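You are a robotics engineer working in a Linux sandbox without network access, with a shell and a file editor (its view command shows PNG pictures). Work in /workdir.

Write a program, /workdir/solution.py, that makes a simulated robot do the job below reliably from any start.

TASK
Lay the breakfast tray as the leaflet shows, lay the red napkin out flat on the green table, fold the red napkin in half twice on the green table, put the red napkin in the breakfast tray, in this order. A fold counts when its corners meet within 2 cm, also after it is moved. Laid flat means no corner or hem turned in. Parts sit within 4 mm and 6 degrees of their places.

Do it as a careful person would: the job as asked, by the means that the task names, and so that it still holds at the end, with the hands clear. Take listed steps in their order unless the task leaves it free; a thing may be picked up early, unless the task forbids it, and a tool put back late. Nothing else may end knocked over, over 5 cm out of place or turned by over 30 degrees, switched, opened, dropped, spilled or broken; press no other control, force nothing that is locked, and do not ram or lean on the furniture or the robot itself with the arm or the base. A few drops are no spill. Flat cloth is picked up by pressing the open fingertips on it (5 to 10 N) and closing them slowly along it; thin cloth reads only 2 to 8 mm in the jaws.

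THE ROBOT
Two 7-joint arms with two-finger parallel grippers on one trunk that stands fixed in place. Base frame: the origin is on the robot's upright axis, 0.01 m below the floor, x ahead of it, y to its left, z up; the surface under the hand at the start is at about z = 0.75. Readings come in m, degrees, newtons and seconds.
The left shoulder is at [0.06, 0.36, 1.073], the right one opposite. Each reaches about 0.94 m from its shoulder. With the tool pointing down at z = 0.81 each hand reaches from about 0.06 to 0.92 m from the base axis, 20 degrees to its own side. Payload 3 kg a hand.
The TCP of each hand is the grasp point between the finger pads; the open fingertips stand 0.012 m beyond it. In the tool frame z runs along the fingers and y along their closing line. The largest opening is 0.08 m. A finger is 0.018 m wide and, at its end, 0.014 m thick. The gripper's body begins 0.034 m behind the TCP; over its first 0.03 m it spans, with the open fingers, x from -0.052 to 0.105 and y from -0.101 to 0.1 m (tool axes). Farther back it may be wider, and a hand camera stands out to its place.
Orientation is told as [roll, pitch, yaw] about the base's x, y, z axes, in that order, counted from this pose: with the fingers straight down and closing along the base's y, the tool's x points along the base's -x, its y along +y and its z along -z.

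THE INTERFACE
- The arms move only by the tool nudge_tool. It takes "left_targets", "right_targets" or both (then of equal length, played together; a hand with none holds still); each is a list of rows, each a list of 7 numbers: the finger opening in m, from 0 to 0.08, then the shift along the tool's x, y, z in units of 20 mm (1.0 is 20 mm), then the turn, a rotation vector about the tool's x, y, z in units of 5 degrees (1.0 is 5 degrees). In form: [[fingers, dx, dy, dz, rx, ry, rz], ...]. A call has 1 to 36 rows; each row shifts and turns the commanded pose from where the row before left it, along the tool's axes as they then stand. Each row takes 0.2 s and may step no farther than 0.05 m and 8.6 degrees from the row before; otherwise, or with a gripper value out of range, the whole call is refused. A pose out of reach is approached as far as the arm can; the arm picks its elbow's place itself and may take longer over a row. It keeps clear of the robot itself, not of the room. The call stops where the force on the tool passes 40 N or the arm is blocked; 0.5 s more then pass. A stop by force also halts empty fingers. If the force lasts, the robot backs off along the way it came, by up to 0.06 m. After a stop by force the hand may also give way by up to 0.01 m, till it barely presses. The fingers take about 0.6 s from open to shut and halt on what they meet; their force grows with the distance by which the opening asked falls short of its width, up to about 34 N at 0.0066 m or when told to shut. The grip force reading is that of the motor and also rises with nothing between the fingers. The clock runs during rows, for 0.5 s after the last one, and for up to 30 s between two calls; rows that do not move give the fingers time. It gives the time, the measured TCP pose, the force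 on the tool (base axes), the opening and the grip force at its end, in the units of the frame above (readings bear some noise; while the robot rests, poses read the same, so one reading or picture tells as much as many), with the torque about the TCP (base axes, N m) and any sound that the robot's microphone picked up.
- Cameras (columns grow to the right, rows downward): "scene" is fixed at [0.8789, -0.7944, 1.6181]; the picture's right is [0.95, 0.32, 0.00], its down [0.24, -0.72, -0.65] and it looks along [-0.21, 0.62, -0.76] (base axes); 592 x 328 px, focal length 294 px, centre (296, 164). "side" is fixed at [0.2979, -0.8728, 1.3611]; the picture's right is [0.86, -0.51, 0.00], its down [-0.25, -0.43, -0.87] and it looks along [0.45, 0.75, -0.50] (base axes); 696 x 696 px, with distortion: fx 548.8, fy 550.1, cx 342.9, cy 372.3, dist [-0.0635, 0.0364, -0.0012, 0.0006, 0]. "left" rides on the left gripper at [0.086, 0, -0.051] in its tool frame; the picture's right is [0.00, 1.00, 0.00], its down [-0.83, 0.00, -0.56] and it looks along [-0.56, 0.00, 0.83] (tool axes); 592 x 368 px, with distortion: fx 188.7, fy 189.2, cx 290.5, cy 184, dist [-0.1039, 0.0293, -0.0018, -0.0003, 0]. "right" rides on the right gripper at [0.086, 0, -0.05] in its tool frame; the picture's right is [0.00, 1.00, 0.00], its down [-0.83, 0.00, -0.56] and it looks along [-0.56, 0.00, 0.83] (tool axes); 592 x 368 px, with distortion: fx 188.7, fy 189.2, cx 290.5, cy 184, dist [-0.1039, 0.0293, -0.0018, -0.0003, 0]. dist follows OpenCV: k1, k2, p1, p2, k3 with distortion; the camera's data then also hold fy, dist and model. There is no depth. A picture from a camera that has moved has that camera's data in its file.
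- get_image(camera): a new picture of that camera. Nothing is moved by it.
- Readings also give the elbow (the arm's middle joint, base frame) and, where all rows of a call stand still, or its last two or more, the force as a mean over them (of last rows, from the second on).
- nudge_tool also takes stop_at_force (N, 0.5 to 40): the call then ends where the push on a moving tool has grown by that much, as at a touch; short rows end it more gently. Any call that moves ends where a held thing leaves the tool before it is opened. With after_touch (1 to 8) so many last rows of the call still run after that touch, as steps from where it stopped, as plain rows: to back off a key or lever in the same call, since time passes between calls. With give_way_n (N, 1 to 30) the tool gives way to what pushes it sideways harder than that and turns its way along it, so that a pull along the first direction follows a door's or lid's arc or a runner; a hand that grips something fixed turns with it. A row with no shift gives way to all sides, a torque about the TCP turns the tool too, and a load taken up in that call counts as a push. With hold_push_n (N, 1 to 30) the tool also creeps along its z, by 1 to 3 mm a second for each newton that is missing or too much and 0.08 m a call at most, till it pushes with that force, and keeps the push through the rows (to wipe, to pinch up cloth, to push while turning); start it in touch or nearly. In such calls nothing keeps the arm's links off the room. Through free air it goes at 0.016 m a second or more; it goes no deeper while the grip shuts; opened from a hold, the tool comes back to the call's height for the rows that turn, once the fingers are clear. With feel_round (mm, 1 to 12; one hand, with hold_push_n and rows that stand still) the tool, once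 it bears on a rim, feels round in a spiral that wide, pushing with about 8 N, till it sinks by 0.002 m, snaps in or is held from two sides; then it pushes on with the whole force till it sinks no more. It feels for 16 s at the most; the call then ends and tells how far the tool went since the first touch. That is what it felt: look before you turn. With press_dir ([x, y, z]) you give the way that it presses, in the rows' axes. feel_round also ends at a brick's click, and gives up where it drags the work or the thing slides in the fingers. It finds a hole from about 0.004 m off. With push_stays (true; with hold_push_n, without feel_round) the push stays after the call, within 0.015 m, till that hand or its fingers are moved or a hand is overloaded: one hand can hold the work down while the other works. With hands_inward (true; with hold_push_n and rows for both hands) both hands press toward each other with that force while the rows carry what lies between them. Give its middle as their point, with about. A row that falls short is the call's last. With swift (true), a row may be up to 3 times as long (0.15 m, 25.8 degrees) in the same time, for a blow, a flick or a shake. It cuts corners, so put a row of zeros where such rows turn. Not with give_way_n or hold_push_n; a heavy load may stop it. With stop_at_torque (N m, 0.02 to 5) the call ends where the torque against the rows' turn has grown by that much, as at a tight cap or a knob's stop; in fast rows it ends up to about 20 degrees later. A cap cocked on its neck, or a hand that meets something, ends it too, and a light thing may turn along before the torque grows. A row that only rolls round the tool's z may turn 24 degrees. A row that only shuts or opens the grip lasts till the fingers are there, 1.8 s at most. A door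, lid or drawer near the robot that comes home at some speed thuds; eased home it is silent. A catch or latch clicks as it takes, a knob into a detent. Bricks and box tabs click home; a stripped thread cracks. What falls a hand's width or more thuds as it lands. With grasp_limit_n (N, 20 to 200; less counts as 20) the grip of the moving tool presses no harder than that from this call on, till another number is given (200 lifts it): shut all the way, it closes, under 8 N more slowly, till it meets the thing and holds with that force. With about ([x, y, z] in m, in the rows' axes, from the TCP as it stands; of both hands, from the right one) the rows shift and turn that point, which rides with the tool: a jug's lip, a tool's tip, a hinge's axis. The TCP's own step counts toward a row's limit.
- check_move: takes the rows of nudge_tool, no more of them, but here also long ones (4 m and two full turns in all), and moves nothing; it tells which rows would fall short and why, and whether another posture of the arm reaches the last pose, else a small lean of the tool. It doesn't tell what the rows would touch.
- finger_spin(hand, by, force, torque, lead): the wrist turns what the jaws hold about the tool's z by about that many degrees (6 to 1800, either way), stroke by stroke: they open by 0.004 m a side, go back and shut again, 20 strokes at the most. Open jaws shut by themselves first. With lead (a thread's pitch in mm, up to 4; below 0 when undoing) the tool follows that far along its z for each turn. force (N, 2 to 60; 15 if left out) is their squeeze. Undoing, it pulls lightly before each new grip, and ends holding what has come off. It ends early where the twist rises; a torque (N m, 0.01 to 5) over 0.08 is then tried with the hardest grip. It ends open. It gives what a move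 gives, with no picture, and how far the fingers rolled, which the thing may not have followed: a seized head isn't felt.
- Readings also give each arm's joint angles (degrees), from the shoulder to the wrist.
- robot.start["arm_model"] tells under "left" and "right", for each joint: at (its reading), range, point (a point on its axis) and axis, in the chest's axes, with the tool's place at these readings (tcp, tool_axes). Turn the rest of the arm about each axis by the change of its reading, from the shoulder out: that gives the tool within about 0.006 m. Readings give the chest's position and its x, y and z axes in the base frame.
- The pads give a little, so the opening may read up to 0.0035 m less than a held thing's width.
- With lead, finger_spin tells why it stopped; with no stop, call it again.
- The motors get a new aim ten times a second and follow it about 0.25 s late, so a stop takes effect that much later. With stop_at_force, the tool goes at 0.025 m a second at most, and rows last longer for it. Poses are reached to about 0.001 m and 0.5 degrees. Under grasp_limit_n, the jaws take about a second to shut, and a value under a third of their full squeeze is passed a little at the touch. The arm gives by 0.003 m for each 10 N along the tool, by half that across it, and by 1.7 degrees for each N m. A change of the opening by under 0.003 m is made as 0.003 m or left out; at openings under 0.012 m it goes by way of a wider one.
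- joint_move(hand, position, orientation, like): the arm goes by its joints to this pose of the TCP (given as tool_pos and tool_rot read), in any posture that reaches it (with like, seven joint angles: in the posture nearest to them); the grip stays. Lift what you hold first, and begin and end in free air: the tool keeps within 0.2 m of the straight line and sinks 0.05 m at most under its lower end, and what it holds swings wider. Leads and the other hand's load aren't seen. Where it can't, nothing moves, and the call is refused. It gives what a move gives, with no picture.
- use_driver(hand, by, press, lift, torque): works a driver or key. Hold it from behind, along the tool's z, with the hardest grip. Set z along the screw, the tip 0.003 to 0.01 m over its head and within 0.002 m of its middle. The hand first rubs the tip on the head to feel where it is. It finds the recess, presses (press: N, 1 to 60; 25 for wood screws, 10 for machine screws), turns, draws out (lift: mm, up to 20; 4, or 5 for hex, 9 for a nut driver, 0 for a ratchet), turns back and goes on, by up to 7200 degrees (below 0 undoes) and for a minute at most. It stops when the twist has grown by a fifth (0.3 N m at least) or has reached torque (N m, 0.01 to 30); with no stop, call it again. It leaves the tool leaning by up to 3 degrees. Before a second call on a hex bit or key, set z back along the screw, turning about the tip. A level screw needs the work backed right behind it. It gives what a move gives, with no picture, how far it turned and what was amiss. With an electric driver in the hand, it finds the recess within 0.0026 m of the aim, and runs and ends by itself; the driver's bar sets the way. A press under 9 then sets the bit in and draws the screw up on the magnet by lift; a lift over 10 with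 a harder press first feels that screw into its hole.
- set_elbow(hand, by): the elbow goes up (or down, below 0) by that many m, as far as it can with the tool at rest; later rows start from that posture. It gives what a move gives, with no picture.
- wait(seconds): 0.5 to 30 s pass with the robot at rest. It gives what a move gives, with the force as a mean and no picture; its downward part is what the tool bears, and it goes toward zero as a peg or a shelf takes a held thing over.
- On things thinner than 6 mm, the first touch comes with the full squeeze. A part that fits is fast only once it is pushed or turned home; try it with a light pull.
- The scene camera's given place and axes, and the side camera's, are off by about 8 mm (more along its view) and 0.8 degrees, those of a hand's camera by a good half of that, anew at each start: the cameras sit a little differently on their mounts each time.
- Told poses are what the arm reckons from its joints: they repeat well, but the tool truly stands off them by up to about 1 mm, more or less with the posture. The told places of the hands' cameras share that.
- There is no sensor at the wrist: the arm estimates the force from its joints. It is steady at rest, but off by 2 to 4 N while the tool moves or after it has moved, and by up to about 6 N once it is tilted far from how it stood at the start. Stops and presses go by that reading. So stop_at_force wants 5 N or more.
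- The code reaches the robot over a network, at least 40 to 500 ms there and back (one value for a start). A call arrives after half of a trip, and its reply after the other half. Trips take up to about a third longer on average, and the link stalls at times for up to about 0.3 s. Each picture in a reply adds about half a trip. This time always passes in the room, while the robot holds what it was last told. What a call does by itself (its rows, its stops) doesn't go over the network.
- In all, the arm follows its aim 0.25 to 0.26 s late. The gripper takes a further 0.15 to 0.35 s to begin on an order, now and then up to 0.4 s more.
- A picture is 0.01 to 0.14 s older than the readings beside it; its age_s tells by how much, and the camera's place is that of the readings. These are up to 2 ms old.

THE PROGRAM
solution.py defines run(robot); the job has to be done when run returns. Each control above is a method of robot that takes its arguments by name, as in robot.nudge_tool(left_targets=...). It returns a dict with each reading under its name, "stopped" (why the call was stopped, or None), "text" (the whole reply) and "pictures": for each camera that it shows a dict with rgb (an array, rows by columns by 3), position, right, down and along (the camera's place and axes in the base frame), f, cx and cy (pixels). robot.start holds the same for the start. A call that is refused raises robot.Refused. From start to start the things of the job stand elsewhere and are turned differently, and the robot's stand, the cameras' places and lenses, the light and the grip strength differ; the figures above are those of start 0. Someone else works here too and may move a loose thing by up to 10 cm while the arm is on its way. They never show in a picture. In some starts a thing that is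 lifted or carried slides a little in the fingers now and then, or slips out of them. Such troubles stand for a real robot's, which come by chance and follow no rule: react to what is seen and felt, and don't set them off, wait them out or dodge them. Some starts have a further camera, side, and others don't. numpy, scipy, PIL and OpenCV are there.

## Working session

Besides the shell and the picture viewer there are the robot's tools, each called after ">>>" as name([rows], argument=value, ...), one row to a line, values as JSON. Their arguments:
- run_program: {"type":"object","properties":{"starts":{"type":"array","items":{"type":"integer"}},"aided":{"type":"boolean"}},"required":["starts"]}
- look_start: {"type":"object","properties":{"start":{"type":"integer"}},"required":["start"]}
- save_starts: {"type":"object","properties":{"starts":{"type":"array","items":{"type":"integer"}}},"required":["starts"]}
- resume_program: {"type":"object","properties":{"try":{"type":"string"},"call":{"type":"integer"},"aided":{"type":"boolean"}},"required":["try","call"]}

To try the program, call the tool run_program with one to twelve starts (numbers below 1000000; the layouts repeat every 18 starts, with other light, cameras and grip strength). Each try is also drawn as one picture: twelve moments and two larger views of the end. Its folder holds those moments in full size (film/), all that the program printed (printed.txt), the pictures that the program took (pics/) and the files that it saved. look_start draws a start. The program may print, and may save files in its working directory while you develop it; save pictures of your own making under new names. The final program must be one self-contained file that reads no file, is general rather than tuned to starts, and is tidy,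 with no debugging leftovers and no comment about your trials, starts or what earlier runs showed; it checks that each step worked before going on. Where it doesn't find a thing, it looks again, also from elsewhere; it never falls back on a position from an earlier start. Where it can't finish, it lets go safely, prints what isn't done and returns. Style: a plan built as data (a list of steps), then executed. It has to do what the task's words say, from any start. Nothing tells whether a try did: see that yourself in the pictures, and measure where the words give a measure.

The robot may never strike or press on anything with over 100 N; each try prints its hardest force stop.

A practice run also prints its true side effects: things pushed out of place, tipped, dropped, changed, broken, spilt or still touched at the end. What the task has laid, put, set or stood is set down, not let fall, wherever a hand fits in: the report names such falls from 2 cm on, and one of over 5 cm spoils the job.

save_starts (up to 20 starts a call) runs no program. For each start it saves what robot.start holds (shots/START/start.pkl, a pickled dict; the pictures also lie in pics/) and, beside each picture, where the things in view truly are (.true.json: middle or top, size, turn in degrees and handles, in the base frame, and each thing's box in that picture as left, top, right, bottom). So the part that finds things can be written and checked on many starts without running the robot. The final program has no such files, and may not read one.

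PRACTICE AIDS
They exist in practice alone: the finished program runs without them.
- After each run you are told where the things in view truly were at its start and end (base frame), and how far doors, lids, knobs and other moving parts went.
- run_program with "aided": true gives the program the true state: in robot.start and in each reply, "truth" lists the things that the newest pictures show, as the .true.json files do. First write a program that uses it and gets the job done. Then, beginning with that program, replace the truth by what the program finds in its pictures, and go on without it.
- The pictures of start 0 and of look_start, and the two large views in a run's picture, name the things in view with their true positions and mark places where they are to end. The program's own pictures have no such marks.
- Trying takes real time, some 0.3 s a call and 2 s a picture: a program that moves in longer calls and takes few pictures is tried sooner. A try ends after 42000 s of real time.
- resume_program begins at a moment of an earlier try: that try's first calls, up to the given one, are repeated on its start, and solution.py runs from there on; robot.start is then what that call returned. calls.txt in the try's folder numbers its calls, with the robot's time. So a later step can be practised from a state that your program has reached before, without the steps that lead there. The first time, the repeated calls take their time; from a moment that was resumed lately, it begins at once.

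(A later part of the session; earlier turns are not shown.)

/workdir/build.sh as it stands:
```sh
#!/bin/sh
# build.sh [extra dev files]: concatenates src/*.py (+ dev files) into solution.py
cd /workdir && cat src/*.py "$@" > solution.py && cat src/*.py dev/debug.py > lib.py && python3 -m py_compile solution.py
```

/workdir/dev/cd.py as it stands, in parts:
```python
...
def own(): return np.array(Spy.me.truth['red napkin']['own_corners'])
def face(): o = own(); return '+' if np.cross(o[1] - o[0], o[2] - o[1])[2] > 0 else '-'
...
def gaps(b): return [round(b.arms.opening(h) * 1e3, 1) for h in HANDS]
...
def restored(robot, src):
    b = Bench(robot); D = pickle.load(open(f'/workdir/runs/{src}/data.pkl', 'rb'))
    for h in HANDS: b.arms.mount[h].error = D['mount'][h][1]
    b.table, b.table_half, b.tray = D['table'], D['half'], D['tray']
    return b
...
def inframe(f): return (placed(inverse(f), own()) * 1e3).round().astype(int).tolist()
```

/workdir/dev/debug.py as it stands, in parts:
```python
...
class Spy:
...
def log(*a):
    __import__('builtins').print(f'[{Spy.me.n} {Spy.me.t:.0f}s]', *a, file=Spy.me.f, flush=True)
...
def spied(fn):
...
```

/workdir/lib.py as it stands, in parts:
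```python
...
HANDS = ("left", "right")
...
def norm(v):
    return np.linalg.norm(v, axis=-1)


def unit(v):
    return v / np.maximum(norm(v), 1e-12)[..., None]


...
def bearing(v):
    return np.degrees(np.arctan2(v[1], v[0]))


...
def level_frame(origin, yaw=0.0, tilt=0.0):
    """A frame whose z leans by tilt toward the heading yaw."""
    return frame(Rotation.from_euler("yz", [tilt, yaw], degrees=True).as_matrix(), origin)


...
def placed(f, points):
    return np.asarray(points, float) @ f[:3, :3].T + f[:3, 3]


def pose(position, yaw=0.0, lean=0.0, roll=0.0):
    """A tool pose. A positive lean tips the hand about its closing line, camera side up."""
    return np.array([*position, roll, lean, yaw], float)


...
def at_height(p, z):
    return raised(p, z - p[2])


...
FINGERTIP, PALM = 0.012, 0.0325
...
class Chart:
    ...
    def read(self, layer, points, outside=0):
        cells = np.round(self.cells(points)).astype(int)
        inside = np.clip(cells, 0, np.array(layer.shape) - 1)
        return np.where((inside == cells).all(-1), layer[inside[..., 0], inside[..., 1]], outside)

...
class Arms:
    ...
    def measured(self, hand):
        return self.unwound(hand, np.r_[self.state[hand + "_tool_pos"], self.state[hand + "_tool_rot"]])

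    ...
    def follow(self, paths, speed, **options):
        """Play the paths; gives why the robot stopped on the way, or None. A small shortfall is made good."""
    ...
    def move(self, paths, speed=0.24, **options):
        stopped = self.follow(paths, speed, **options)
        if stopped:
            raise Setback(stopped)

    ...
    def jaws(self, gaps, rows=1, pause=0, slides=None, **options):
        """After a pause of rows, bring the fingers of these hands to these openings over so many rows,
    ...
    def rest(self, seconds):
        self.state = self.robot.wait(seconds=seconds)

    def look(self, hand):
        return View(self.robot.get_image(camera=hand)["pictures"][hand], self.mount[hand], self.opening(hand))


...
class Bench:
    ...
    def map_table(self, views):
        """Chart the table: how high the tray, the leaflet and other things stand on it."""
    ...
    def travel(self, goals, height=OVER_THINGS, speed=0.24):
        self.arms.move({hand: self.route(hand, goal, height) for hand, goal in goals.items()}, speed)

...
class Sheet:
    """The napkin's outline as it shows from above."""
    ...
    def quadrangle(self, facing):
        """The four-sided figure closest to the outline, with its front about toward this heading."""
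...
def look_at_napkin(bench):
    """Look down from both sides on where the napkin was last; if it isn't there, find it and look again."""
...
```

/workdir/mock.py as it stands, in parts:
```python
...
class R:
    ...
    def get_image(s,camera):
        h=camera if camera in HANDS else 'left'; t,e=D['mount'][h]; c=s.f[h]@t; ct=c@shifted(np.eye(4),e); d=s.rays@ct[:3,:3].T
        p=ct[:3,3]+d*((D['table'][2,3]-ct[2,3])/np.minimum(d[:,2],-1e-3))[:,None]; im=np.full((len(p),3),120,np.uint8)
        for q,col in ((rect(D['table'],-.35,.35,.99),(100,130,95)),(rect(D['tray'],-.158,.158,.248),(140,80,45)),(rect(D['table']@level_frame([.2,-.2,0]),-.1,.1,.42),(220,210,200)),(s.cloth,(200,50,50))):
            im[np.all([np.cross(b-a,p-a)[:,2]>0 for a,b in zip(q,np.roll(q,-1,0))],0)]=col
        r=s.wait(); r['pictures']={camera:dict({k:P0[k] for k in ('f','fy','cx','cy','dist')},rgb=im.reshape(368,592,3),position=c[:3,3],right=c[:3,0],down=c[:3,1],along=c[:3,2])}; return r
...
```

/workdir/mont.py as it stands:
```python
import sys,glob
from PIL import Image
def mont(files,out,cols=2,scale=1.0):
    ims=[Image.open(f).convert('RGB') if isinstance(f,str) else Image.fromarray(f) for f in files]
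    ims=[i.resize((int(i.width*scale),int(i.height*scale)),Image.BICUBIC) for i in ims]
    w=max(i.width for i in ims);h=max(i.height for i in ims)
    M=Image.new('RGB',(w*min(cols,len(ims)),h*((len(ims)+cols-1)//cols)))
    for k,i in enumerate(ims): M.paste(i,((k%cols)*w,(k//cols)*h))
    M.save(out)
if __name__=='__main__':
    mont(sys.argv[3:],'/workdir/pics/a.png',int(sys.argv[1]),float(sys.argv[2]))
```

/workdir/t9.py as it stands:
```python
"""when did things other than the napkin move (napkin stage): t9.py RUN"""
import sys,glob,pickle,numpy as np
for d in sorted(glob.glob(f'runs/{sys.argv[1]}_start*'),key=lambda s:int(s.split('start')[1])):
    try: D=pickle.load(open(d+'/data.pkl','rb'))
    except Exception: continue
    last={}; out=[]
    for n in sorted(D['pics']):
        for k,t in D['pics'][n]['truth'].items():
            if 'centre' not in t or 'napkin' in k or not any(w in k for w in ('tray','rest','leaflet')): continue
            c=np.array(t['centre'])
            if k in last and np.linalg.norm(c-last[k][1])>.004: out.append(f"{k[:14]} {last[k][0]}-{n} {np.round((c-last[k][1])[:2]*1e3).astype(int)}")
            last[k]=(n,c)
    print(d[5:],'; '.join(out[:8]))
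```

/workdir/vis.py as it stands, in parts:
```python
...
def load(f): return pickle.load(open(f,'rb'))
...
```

View /workdir/pics/a.png

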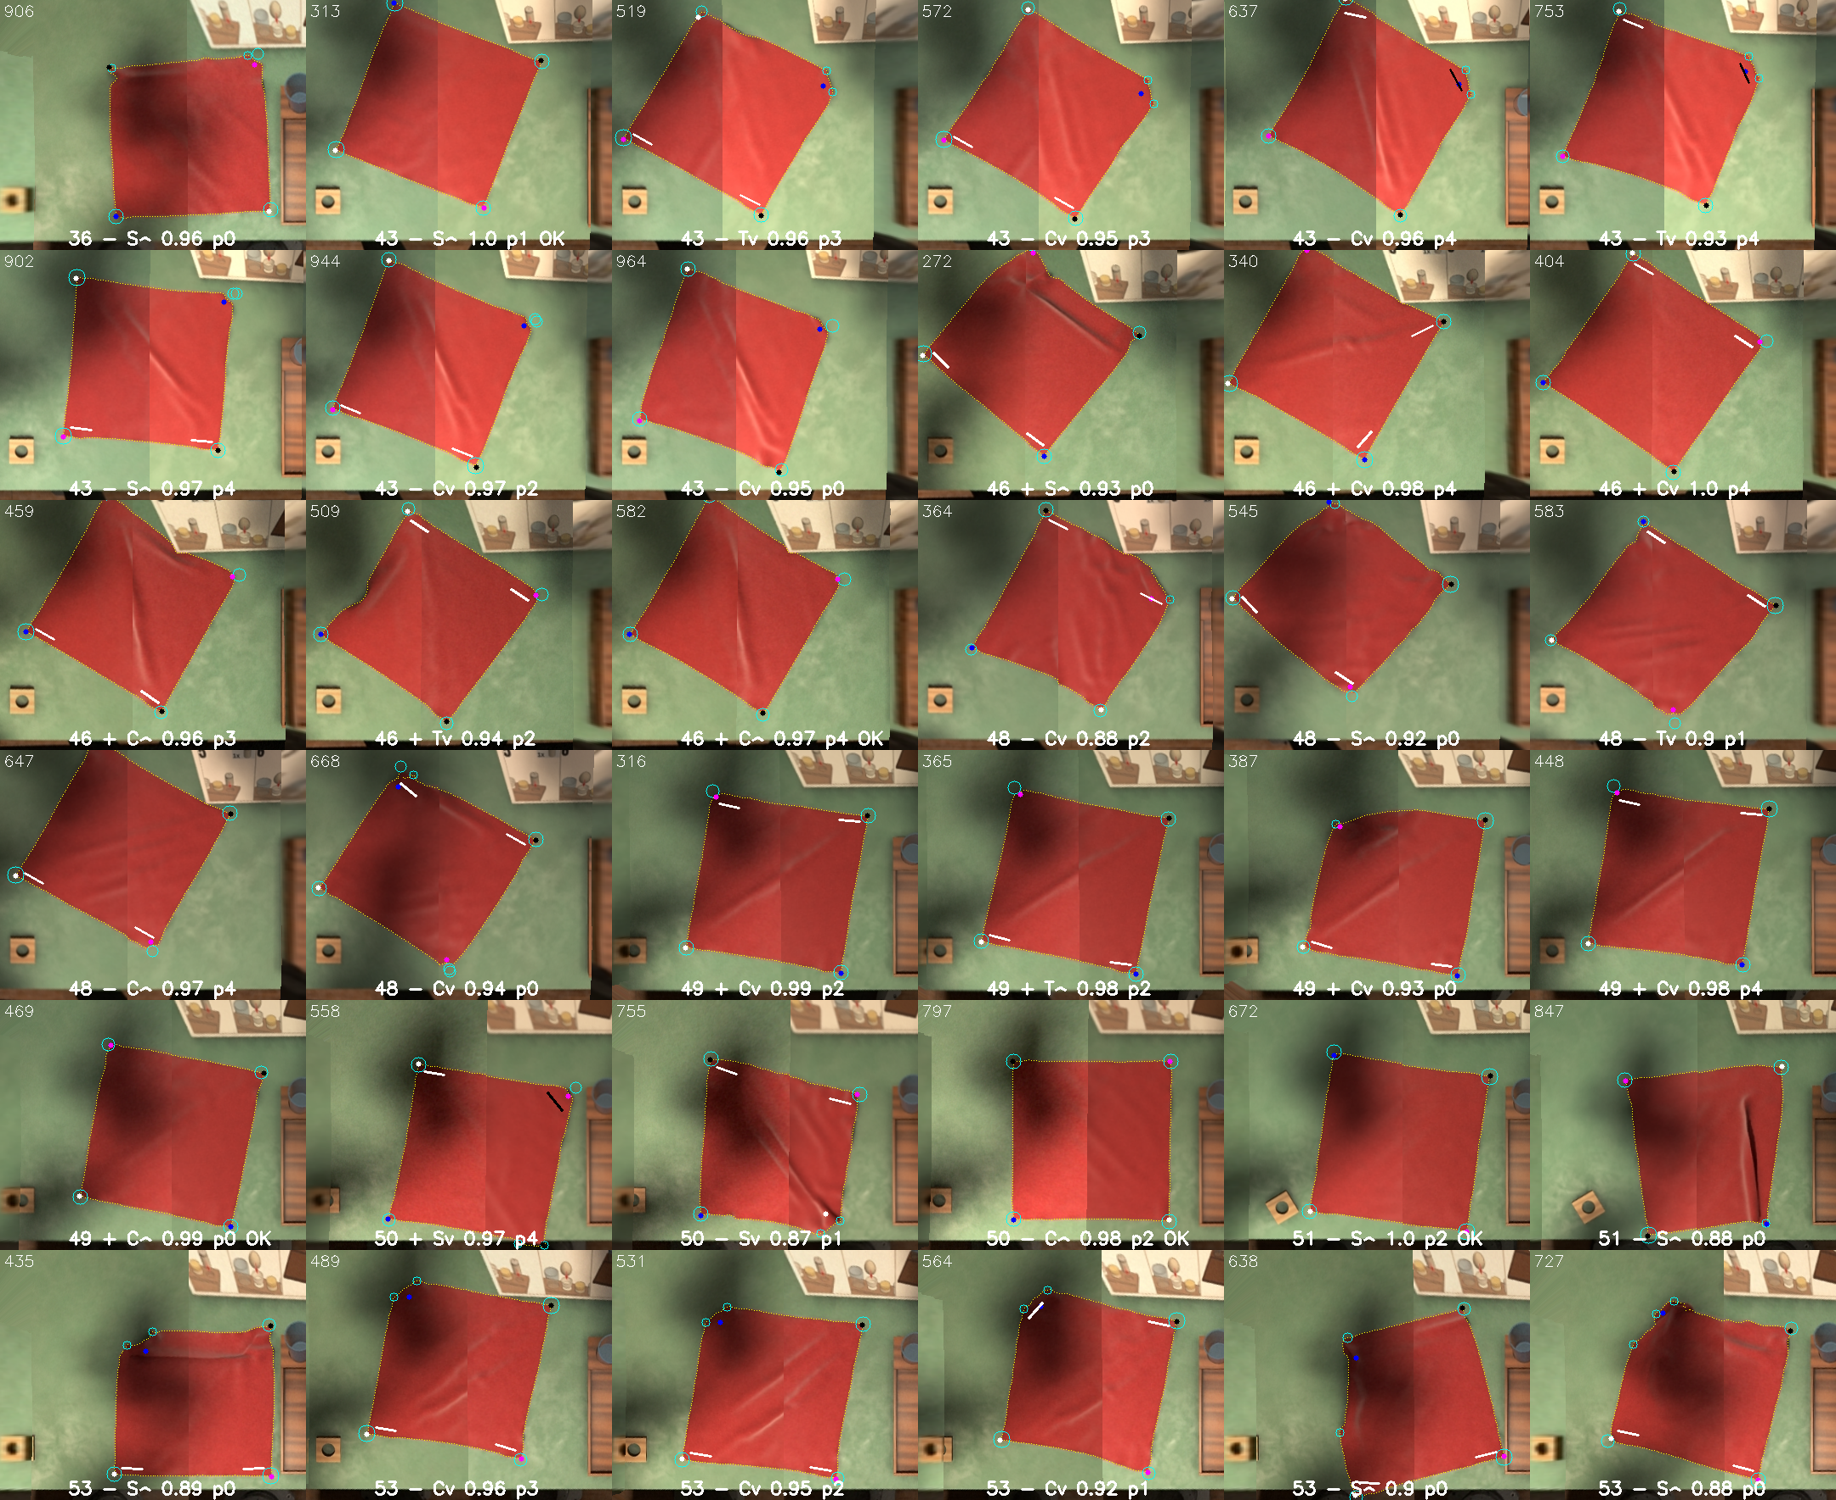

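```bash
cd /workdir && cat ex.sh; head -50 dev/e11.py | cut -c1-220; tail -22 dev/e11.py | cut -c1-220; python3 t9.py 074 | head -20; cat sv.py
```

```text
#!/bin/sh
for r in "$@"; do grep -hE "VARIANT|\] [FT][0-9]|Error|Setback|passed its|leant" runs/${r}_*/log.txt | sed 's/^\[[0-9]* [0-9]*s\] //; s/,//g' | cut -c1-150; done
import json
def variant():
    q = json.load(open('/workdir/dev/queue.json')); json.dump(q[1:], open('/workdir/dev/queue.json', 'w')); log('VARIANT', q[0]); return q[0]
def zoom(b, cam):
    im = np.array(b.robot.get_image(camera=cam)['pictures'][cam]['rgb'], np.float32)[130:320, 176:404]
    im = 255 * np.clip(im / np.percentile(im, 99), 0, 1) ** .6
    cv2.imwrite(f'shot_{Spy.me.n:04d}.png', cv2.resize(im, (360, 300), interpolation=cv2.INTER_CUBIC).clip(0, 255).astype(np.uint8)[..., ::-1])
def here(b):
    a = b.arms; a.aim = {h: a.measured(h) for h in HANDS}
    return Lift(b, {h: Pinch(at_height(a.aim[h], b.top + FINGERTIP), a.gap[h], 0) for h in HANDS}, a.aim['left'][5] + 90)
def rub(b, legs, push):
    """legs: (rows, left gap, right gap, travel toward the left hand)"""
    a = b.arms; way = unit(at_height((a.aim['left'] - a.aim['right'])[:3], 0)); T = {}
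    for i, h in enumerate(HANDS):
        g = a.gap[h]; rows = []; d = tool_frame(a.aim[h])[:3, :3].T @ way
        for n, *gs, t in legs:
            goal = g if gs[i] is None else gs[i]
            rows += [[float(x), *(d * t / n / .02), 0, 0, 0] for x in np.linspace(g, goal, n + 1)[1:]]; g = goal
        T[h + '_targets'] = rows; a.gap[h] = g
    a.state = b.robot.nudge_tool(**T, hold_push_n=push, grasp_limit_n=21, push_stays=True)
def in_place(b, V):
    a = b.arms; b.reaching = lambda h, p, y: pose(p, y)
    a.gap.update(zip(HANDS, V['g0']))
    a.move({h: [at_height(a.aim[h], b.top + .03) + np.r_[placed(level_frame([0, 0, 0], a.aim[h][5]), [*d, 0]), 0, 0, 0]] for h, d in zip(HANDS, V.get('d', [[0, 0]] * 2))})
    l = here(b); l.touch_down()
    for legs in V['calls']:
        if legs[0] == 'up':
            a.follow({h: [a.aim[h] + np.r_[placed(level_frame([0, 0, 0], a.aim[h][5]), d), 0, 0, 0]] for h, d in zip(HANDS, legs[1:]) if d}, .04); continue
        if legs[0] in HANDS:
            h = legs[0]; a.jaws({h: legs[1]}, legs[2], 7, {h: 0}, hold_push_n=V.get('push', 5), grasp_limit_n=21, push_stays=True)
        else: rub(b, legs, V.get('push', 5))
        l = here(b); zoom(b, 'right'); V.get('both') and zoom(b, 'left'); log('F1', [c[:2] for c in inlift(l)], gaps(b))
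    a.follow({h: [raised(a.aim[h], .01)] for h in HANDS}, .02)
    a.follow({h: [at_height(a.aim[h], b.top + .21)] for h in HANDS}, .1); a.rest(1.0); zoom(b, 'right')
    c = np.array(inlift(l)); log('F2', c[:, 1], c[:, 2], 'spread', round(cdist(c[:, 1:], c[:, 1:]).max()), gaps(b))
def mom(b): return [round(float(np.array(b.arms.state[h + '_moment']) @ heading(b.arms.aim[h][5])), 2) for h in HANDS], [b.arms.force(h).tolist() for h in HANDS], [b.arms.measured(h)[3:5].tolist() for h in HANDS]
def rolls(b, V):
    a = b.arms; a.gap.update(zip(HANDS, V['g0'])); base = dict(a.aim)
    for r in V['r']:
        a.move({h: [np.r_[base[h][:2], b.top + .02, r, 0, base[h][5]]] for h in HANDS}, .05); log('F0', r, mom(b))
        rub(b, [[10, None, None, 0]], V['push']); log('F1', r, mom(b)); here(b)
        a.follow({h: [raised(a.aim[h], .01)] for h in HANDS}, .04)
def run(robot):
    P = variant(); b = restored(robot, P.get('src', '074_start43'))
    globals()[P.get('f', 'in_place')](b, P)
run = spied(run)
    l = here(b); l.touch_down()
    for legs in V['calls']:
        if legs[0] == 'up':
            a.follow({h: [a.aim[h] + np.r_[placed(level_frame([0, 0, 0], a.aim[h][5]), d), 0, 0, 0]] for h, d in zip(HANDS, legs[1:]) if d}, .04); continue
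        if legs[0] in HANDS:
            h = legs[0]; a.jaws({h: legs[1]}, legs[2], 7, {h: 0}, hold_push_n=V.get('push', 5), grasp_limit_n=21, push_stays=True)
        else: rub(b, legs, V.get('push', 5))
        l = here(b); zoom(b, 'right'); V.get('both') and zoom(b, 'left'); log('F1', [c[:2] for c in inlift(l)], gaps(b))
    a.follow({h: [raised(a.aim[h], .01)] for h in HANDS}, .02)
    a.follow({h: [at_height(a.aim[h], b.top + .21)] for h in HANDS}, .1); a.rest(1.0); zoom(b, 'right')
    c = np.array(inlift(l)); log('F2', c[:, 1], c[:, 2], 'spread', round(cdist(c[:, 1:], c[:, 1:]).max()), gaps(b))
def mom(b): return [round(float(np.array(b.arms.state[h + '_moment']) @ heading(b.arms.aim[h][5])), 2) for h in HANDS], [b.arms.force(h).tolist() for h in HANDS], [b.arms.measured(h)[3:5].tolist() for h in HANDS]
def rolls(b, V):
    a = b.arms; a.gap.update(zip(HANDS, V['g0'])); base = dict(a.aim)
    for r in V['r']:
        a.move({h: [np.r_[base[h][:2], b.top + .02, r, 0, base[h][5]]] for h in HANDS}, .05); log('F0', r, mom(b))
        rub(b, [[10, None, None, 0]], V['push']); log('F1', r, mom(b)); here(b)
        a.follow({h: [raised(a.aim[h], .01)] for h in HANDS}, .04)
def run(robot):
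    P = variant(); b = restored(robot, P.get('src', '074_start43'))
    globals()[P.get('f', 'in_place')](b, P)
run = spied(run)
074_start36 breakfast tray 368-393 [ 5 -1]
074_start43 breakfast tray 275-300 [10 -3]; breakfast tray 743-752 [13 -1]; breakfast tray 785-793 [6 0]
074_start46 
074_start47 
074_start48 
074_start49 
074_start50 
074_start51 
074_start53 
import sys,glob,re,numpy as np
from PIL import Image
from mont import mont
# sv.py cols scale RUN... : shots and tops in order, a new row after each top
cols=int(sys.argv[1]); ims=[]
for r in sys.argv[3:]:
    fs=sorted(glob.glob(f'runs/{r}*/shot_*.png')+glob.glob(f'runs/{r}*/top_*.png'),key=lambda f:f[-8:])
    while fs and 'top_' in fs[0]: fs.pop(0)
    for f,g in zip(fs,fs[1:]+['']):
        if 'top_' in f and 'top_' in g: continue
        a=np.array(Image.open(f))
        ims.append(a[10:310,40:400] if 'top_' in f else a)
        if 'top_' in f: ims+=[np.zeros((300,360,3),np.uint8)]*(-len(ims)%cols)
mont(ims,'pics/a.png',cols,float(sys.argv[2]))
```

```bash
cd /workdir && for s in 46 49 50; do grep -A12 "FOLD 1" runs/074_start$s/log.txt | grep -E "F0|push_over" | head -2 | cut -c1-200; done; grep -E "^\[(4[3-9][0-9]|5[0-2][0-9]) " runs/074_start43/log.txt | grep -E "sheet|lay |let_go|pull" | cut -c1-190
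```

```text
[590 1319s] F0 [[-186, -193, 1], [188, -181, 1], [184, 184, 1], [-177, 169, 13]]
[601 1356s] push_over [[-168, -190, 2], [-166, -188, 1], [-166, 185, 3], [-157, 173, 15]]
[479 1004s] F0 [[180, -181, 1], [185, 181, 1], [-186, 190, 3], [-183, -176, 13]]
[490 1038s] push_over [[-164, -185, 1], [-164, 186, 1], [-166, 188, 2], [-163, -176, 13]]
[623 1227s] F0 [[-185, -185, 1], [185, -193, 2], [186, 178, 1], [-173, 180, 15]]
[634 1261s] push_over [[-166, -187, 18], [-133, -169, 1], [-165, 183, 1], [-155, 177, 16]]
[430 780s] let_go_of_hem [[-178, -167, 0], [-214, 127, 0], [102, 134, 0], [10, -168, 0]]
[434 786s] sheet [296 279 356 318] 25 ([[64, 320, 0], [-52, 49, 0], [-328, 206, 1], [-102, 417, 0]], 0.73, 31)
[451 827s] lay ([70, 99], -8, 'run110', [2.4, 1.8], [[-19, 175, 0], [-45, -122, 7], [-134, -263, 1], [-293, 76, 0]])
[456 838s] let_go_of_hem [[4, 188, 0], [-21, -145, 0], [-127, -263, 1], [-256, 80, 0]]
[460 844s] sheet [327 367 235 370] 16 ([[84, 290, 5], [6, -32, 0], [-114, -133, 0], [-190, 226, 0]], 0.74, 23)
[477 883s] lay ([-199, 284], 152, 'run10', [2.2, 2.2], [[-294, -183, 0], [-323, 154, 0], [17, 131, 9], [16, -125, 9]])
[482 898s] let_go_of_hem [[-281, -181, 0], [-288, 161, 0], [62, 187, 0], [57, -190, 0]]
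[486 904s] sheet [357 374 370 363] 16 ([[152, 290, 0], [-13, -10, 0], [-330, 144, 0], [-139, 465, 0]], 0.98, 20)
[495 922s] pull_taut (True, 27, [346, 489, 335, 351, 503, 371])
[498 925s] sheet [351 370 372 373] 16 ([[149, 277, 0], [-7, -32, 0], [-318, 131, 0], [-136, 454, 0]], 0.96, 19)
[506 940s] pull_taut (True, 34, [347, 509, 341, 347, 482, 366])
[509 943s] sheet [352 364 369 371] 14 ([[182, 285, 0], [9, -16, 0], [-304, 135, 1], [-117, 449, 0]], 0.93, 18)
[516 956s] pull_taut (True, 37, [336, 490, 336, 339, 486, 370])
[519 959s] sheet [350 369 365 371] 22 ([[173, 260, 0], [12, -35, 0], [-294, 112, 0], [-114, 435, 0]], 0.96, 18)
```

```bash
cd /workdir && cp -r src src_old8 && cat > dev/e12.py <<'EOF'
import json
def variant():
    q = json.load(open('/workdir/dev/queue.json')); json.dump(q[1:], open('/workdir/dev/queue.json', 'w')); log('VARIANT', q[0]); return q[0]
def zoom(b, cam, pt=None):
    pic = b.robot.get_image(camera=cam)['pictures'][cam]; im = np.array(pic['rgb'], np.float32)
    u, v = 290, 225
    if pt is not None:
        d = np.array(pt) - pic['position']; z = d @ pic['along']; u, v = int(pic['cx'] + pic['f'] * (d @ pic['right']) / z), int(pic['cy'] + pic['f'] * (d @ pic['down']) / z)
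    u, v = np.clip(u, 114, 478), np.clip(v, 95, 273); im = im[v - 95:v + 95, u - 114:u + 114]
    im = 255 * np.clip(im / np.percentile(im, 99), 0, 1) ** .6
    cv2.imwrite(f'shot_{Spy.me.n:04d}.png', cv2.resize(im, (360, 300), interpolation=cv2.INTER_CUBIC).clip(0, 255).astype(np.uint8)[..., ::-1])
def script(b, V):
    a = b.arms
    b.map_table([a.look(h) for h in HANDS]); s = Sheet(b, b.views); b.napkin = s.middle
    q = s.quadrangle(0); i = int(q.bluntness.argmax()); K = q.corners[i]
    F = level_frame(at_height(K, b.top), bearing(unit(q.corners[i - 1] - K) + unit(q.corners[(i + 1) % 4] - K)))
    k = int(norm(own() - K).argmin()); yaw0 = bearing(F[:, 0])
    def say(tag): log('T1', tag, inframe(F)[k], gaps(b))
    log('T0', 'corner', k + 1, face(), 'blunt', (q.bluntness * 1e3).round(), 'yaw', round(yaw0), K); say('start')
    def P(x, y, z, yaw=0, lean=0): return pose(placed(F, [x / 1e3, y / 1e3, z / 1e3 + FINGERTIP]), yaw0 + yaw, lean)
    for op, h, *r in V['do']:
        h = {'l': 'left', 'r': 'right'}[h]
        if op == 'to': a.gap[h] = r[0] / 1e3; b.travel({h: P(*r[1:])}, .05)
        elif op == 'go': a.follow({h: [P(*p) for p in r[1:]]}, r[0])
        elif op == 'rub': a.follow({h: [a.aim[h] + np.r_[F[:3, :3] @ [p[0] / 1e3, p[1] / 1e3, 0], 0, 0, 0] for p in r[1:]]}, .03, hold_push_n=r[0]); a.aim[h] = a.measured(h)
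        elif op == 'press': a.jaws({h: a.gap[h]}, 1, 8, {h: 0}, hold_push_n=r[0], push_stays=True)
        elif op == 'jaws': a.jaws({h: r[0] / 1e3}, 10, 6, {h: r[2] / 1e3 if len(r) > 2 else 0}, hold_push_n=r[1], grasp_limit_n=21)
        elif op == 'open': a.jaws({h: r[0] / 1e3}, 3)
        elif op == 'shake': a.move({h: [a.aim[h] + np.r_[F[:3, :3] @ r[:3] / 1e3, 0, 0, 0], a.aim[h]] * 2}, .74, swift=True); a.rest(.7)
        elif op == 'zoom': zoom(b, h, own()[k]); continue
        elif op == 'look': look_at_napkin(b)
        say(op)
def run(robot):
    P = variant(); b = restored(robot, P.get('src', '074_start43'))
    globals()[P.get('f', 'script')](b, P)
run = spied(run)
EOF
cat > dev/queue.json <<'EOF'
[{"do":[["to","r",80,25,0,20,0,-10],["zoom","r"],["to","r",80,30,0,20,-90,-10],["zoom","r"],["to","r",48,75,0,5,-90],["jaws","r",0,9],["zoom","r"],["go","r",0.05,[75,0,40,-90]],["zoom","r"],["shake","r",0,0,60],["zoom","r"],["go","r",0.04,[75,0,25,-90],[115,0,12,-90],[135,0,2,-90]],["zoom","r"],["jaws","r",48,5],["go","r",0.05,[135,0,40,-90]],["look","r"]]}]
EOF
./build.sh dev/debug.py dev/cd.py dev/e12.py
```

```text
(no output)
```

>>> resume_program(try="074_start43", call=486, aided=true)

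```text
start 43: the program ran to its end; ended at 944 s after 24 calls; force stops 1, the hardest at 40 N; side effects: none; picture: runs/088_start43/film.png
truly, at the start (base frame, m): blue juice glass middle [0.682, 0.247, 0.772], turned -34.0 degrees; white egg cup middle [0.599, 0.129, 0.757], turned 44.0 degrees; small honey jar middle [0.743, 0.006, 0.754], turned -94.0 degrees; salt shaker middle [0.455, 0.145, 0.763], turned -88.0 degrees; white egg middle [0.517, 0.248, 0.751], turned 46.0 degrees; red napkin middle [0.606, -0.141, 0.751], its own corners [[0.62, -0.041, 0.738], [0.515, -0.115, 0.736], [0.532, -0.257, 0.731], [0.705, -0.144, 0.731]], 31% lying open; green table top [0.658, -0.129, 0.731], turned -88.0 degrees; breakfast tray top [0.488, -0.461, 0.737], turned -88.0 degrees; breakfast tray middle [0.522, -0.46, 0.74], turned -88.0 degrees; egg rest middle [0.391, 0.27, 0.738], turned -88.0 degrees; breakfast tray leaflet middle [0.874, -0.341, 0.864], turned -84.0 degrees
truly, at the end (base frame, m): blue juice glass middle [0.639, -0.376, 0.778], turned -39.0 degrees; white egg cup middle [0.643, -0.435, 0.763], turned -61.0 degrees; small honey jar middle [0.644, -0.492, 0.76], turned -49.0 degrees; salt shaker middle [0.645, -0.544, 0.769], turned -42.0 degrees; white egg middle [0.643, -0.435, 0.801], turned 152.0 degrees; red napkin middle [0.49, -0.126, 0.743], its own corners [[0.562, -0.215, 0.731], [0.595, -0.149, 0.731], [0.381, -0.125, 0.742], [0.413, -0.105, 0.731]], 25% lying open; green table top [0.658, -0.129, 0.731], turned -88.0 degrees; breakfast tray top [0.488, -0.462, 0.737], turned -88.0 degrees; breakfast tray middle [0.522, -0.46, 0.74], turned -88.0 degrees; egg rest middle [0.391, 0.27, 0.738],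 turned -88.0 degrees
```

```bash
cd /workdir && python3 - <<'EOF'
s=open('dev/e12.py').read()
s=s.replace("i = int(q.bluntness.argmax());","i = int(norm(q.corners - own()[V['k'] - 1]).argmin()) if 'k' in V else int(q.bluntness.argmax());")
open('dev/e12.py','w').write(s)
EOF
cat > dev/queue.json <<'EOF'
[{"k":2,"do":[["to","l",48,110,0,5,90],["jaws","l",0,9],["go","l",0.08,[150,0,100,90]],["zoom","l"],["go","l",0.05,[150,0,85,90],[90,0,50,90],[100,0,15,90]],["zoom","l"],["go","l",0.04,[130,0,5,90]],["zoom","l"],["go","l",0.04,[160,0,3,90]],["zoom","l"],["go","l",0.04,[190,0,3,90]],["zoom","l"],["go","l",0.04,[220,0,3,90]],["zoom","l"],["jaws","l",48,5],["go","l",0.05,[220,0,40,90]],["look","l"]]}]
EOF
./build.sh dev/debug.py dev/cd.py dev/e12.py
```

```text
(no output)
```

>>> resume_program(try="074_start43", call=313, aided=true)

```text
start 43: the program ran to its end; ended at 594 s after 24 calls; force stops 0; side effects: none; picture: runs/089_start43/film.png
truly, at the start (base frame, m): blue juice glass middle [0.682, 0.247, 0.772], turned -34.0 degrees; white egg cup middle [0.599, 0.129, 0.757], turned 44.0 degrees; small honey jar middle [0.743, 0.006, 0.754], turned -94.0 degrees; salt shaker middle [0.455, 0.145, 0.763], turned -88.0 degrees; white egg middle [0.517, 0.248, 0.751], turned 46.0 degrees; red napkin middle [0.606, -0.141, 0.751], its own corners [[0.62, -0.041, 0.738], [0.515, -0.115, 0.736], [0.532, -0.257, 0.731], [0.705, -0.144, 0.731]], 31% lying open; green table top [0.658, -0.129, 0.731], turned -88.0 degrees; breakfast tray top [0.488, -0.461, 0.737], turned -88.0 degrees; breakfast tray middle [0.522, -0.46, 0.74], turned -88.0 degrees; egg rest middle [0.391, 0.27, 0.738], turned -88.0 degrees; breakfast tray leaflet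 middle [0.874, -0.341, 0.864], turned -84.0 degrees
truly, at the end (base frame, m): blue juice glass middle [0.639, -0.376, 0.778], turned -39.0 degrees; white egg cup middle [0.643, -0.435, 0.763], turned -61.0 degrees; small honey jar middle [0.644, -0.492, 0.76], turned -49.0 degrees; salt shaker middle [0.645, -0.544, 0.769], turned -42.0 degrees; white egg middle [0.643, -0.435, 0.801], turned 152.0 degrees; red napkin middle [0.621, 0.02, 0.737], its own corners [[0.574, 0.267, 0.732], [0.673, 0.046, 0.731], [0.775, -0.18, 0.731], [0.427, -0.074, 0.731]], 67% lying open; green table top [0.658, -0.129, 0.731], turned -88.0 degrees; breakfast tray top [0.488, -0.462, 0.737], turned -88.0 degrees; breakfast tray leaflet middle [0.884, -0.344, 0.864], turned -86.0 degrees; egg rest middle [0.391, 0.27, 0.738], turned -88.0 degrees
```

```bash
cd /workdir; ./ex.sh 089 | tail -n +2; python3 sv.py 4 1 089
```

```text
T0 corner 2 - blunt [3. 1. 6. 1.] yaw -154 [0.8613 0.1328 0.7326]
T1 start [1 -1 0] [79.4 80.0]
T1 to [1 -1 0] [49.6 80.0]
T1 jaws [27 -11 0] [2.0 80.0]
T1 go [133 0 8] [2.0 80.0]
T1 go [116 2 12] [2.0 80.0]
T1 go [137 -4 0] [2.0 80.0]
T1 go [168 -3 0] [2.0 80.0]
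T1 go [198 -4 0] [2.0 80.0]
T1 go [227 -4 0] [2.0 80.0]
T1 jaws [206 -1 0] [47.8 80.0]
T1 go [207 -3 0] [48.2 80.0]
T1 look [207 -3 0] [80.0 80.0]
```

View /workdir/pics/a.png

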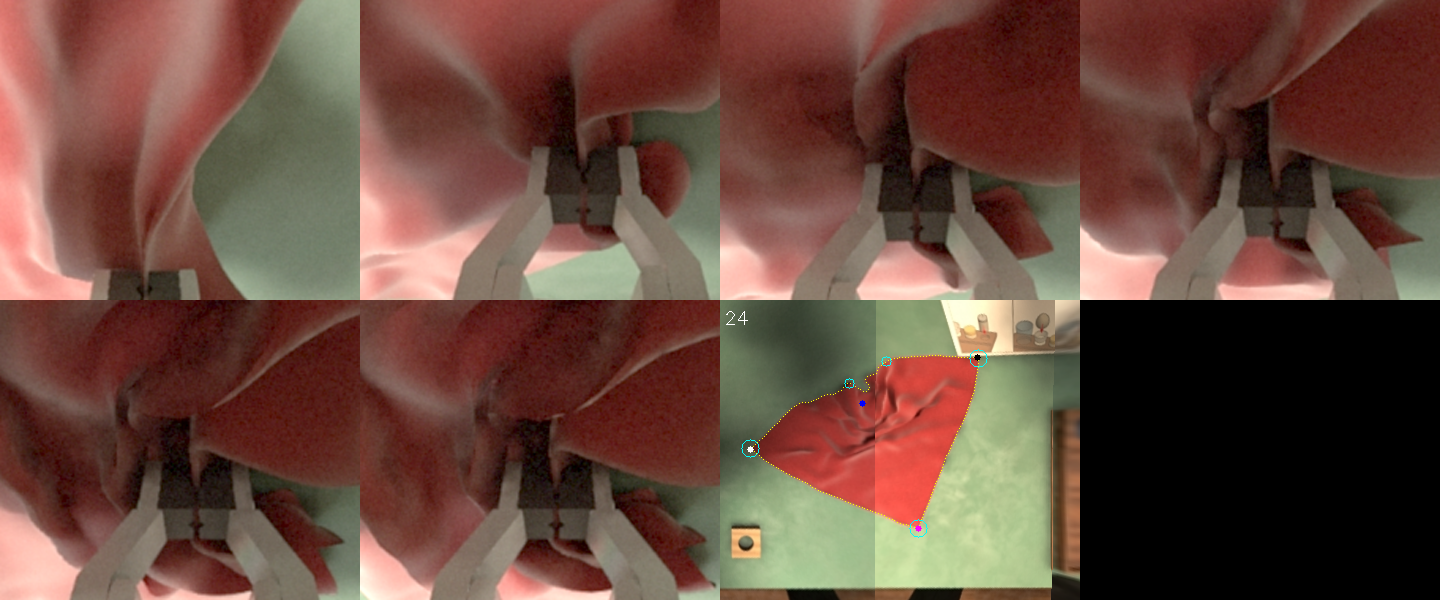

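```bash
cd /workdir
grep -A8 "FOLD 1" runs/074_start50/log.txt | grep "lay " | cut -c1-60; python3 t22.py 074 0.55 0.86 last
```

```text
[631 1256s] lay ([-169, 195], 137, 'run30', [2.2, 2.2], [[-1
[813 1648s] lay ([-169, 195], 137, 'run30', [2.2, 2.2], [[-1
42
```

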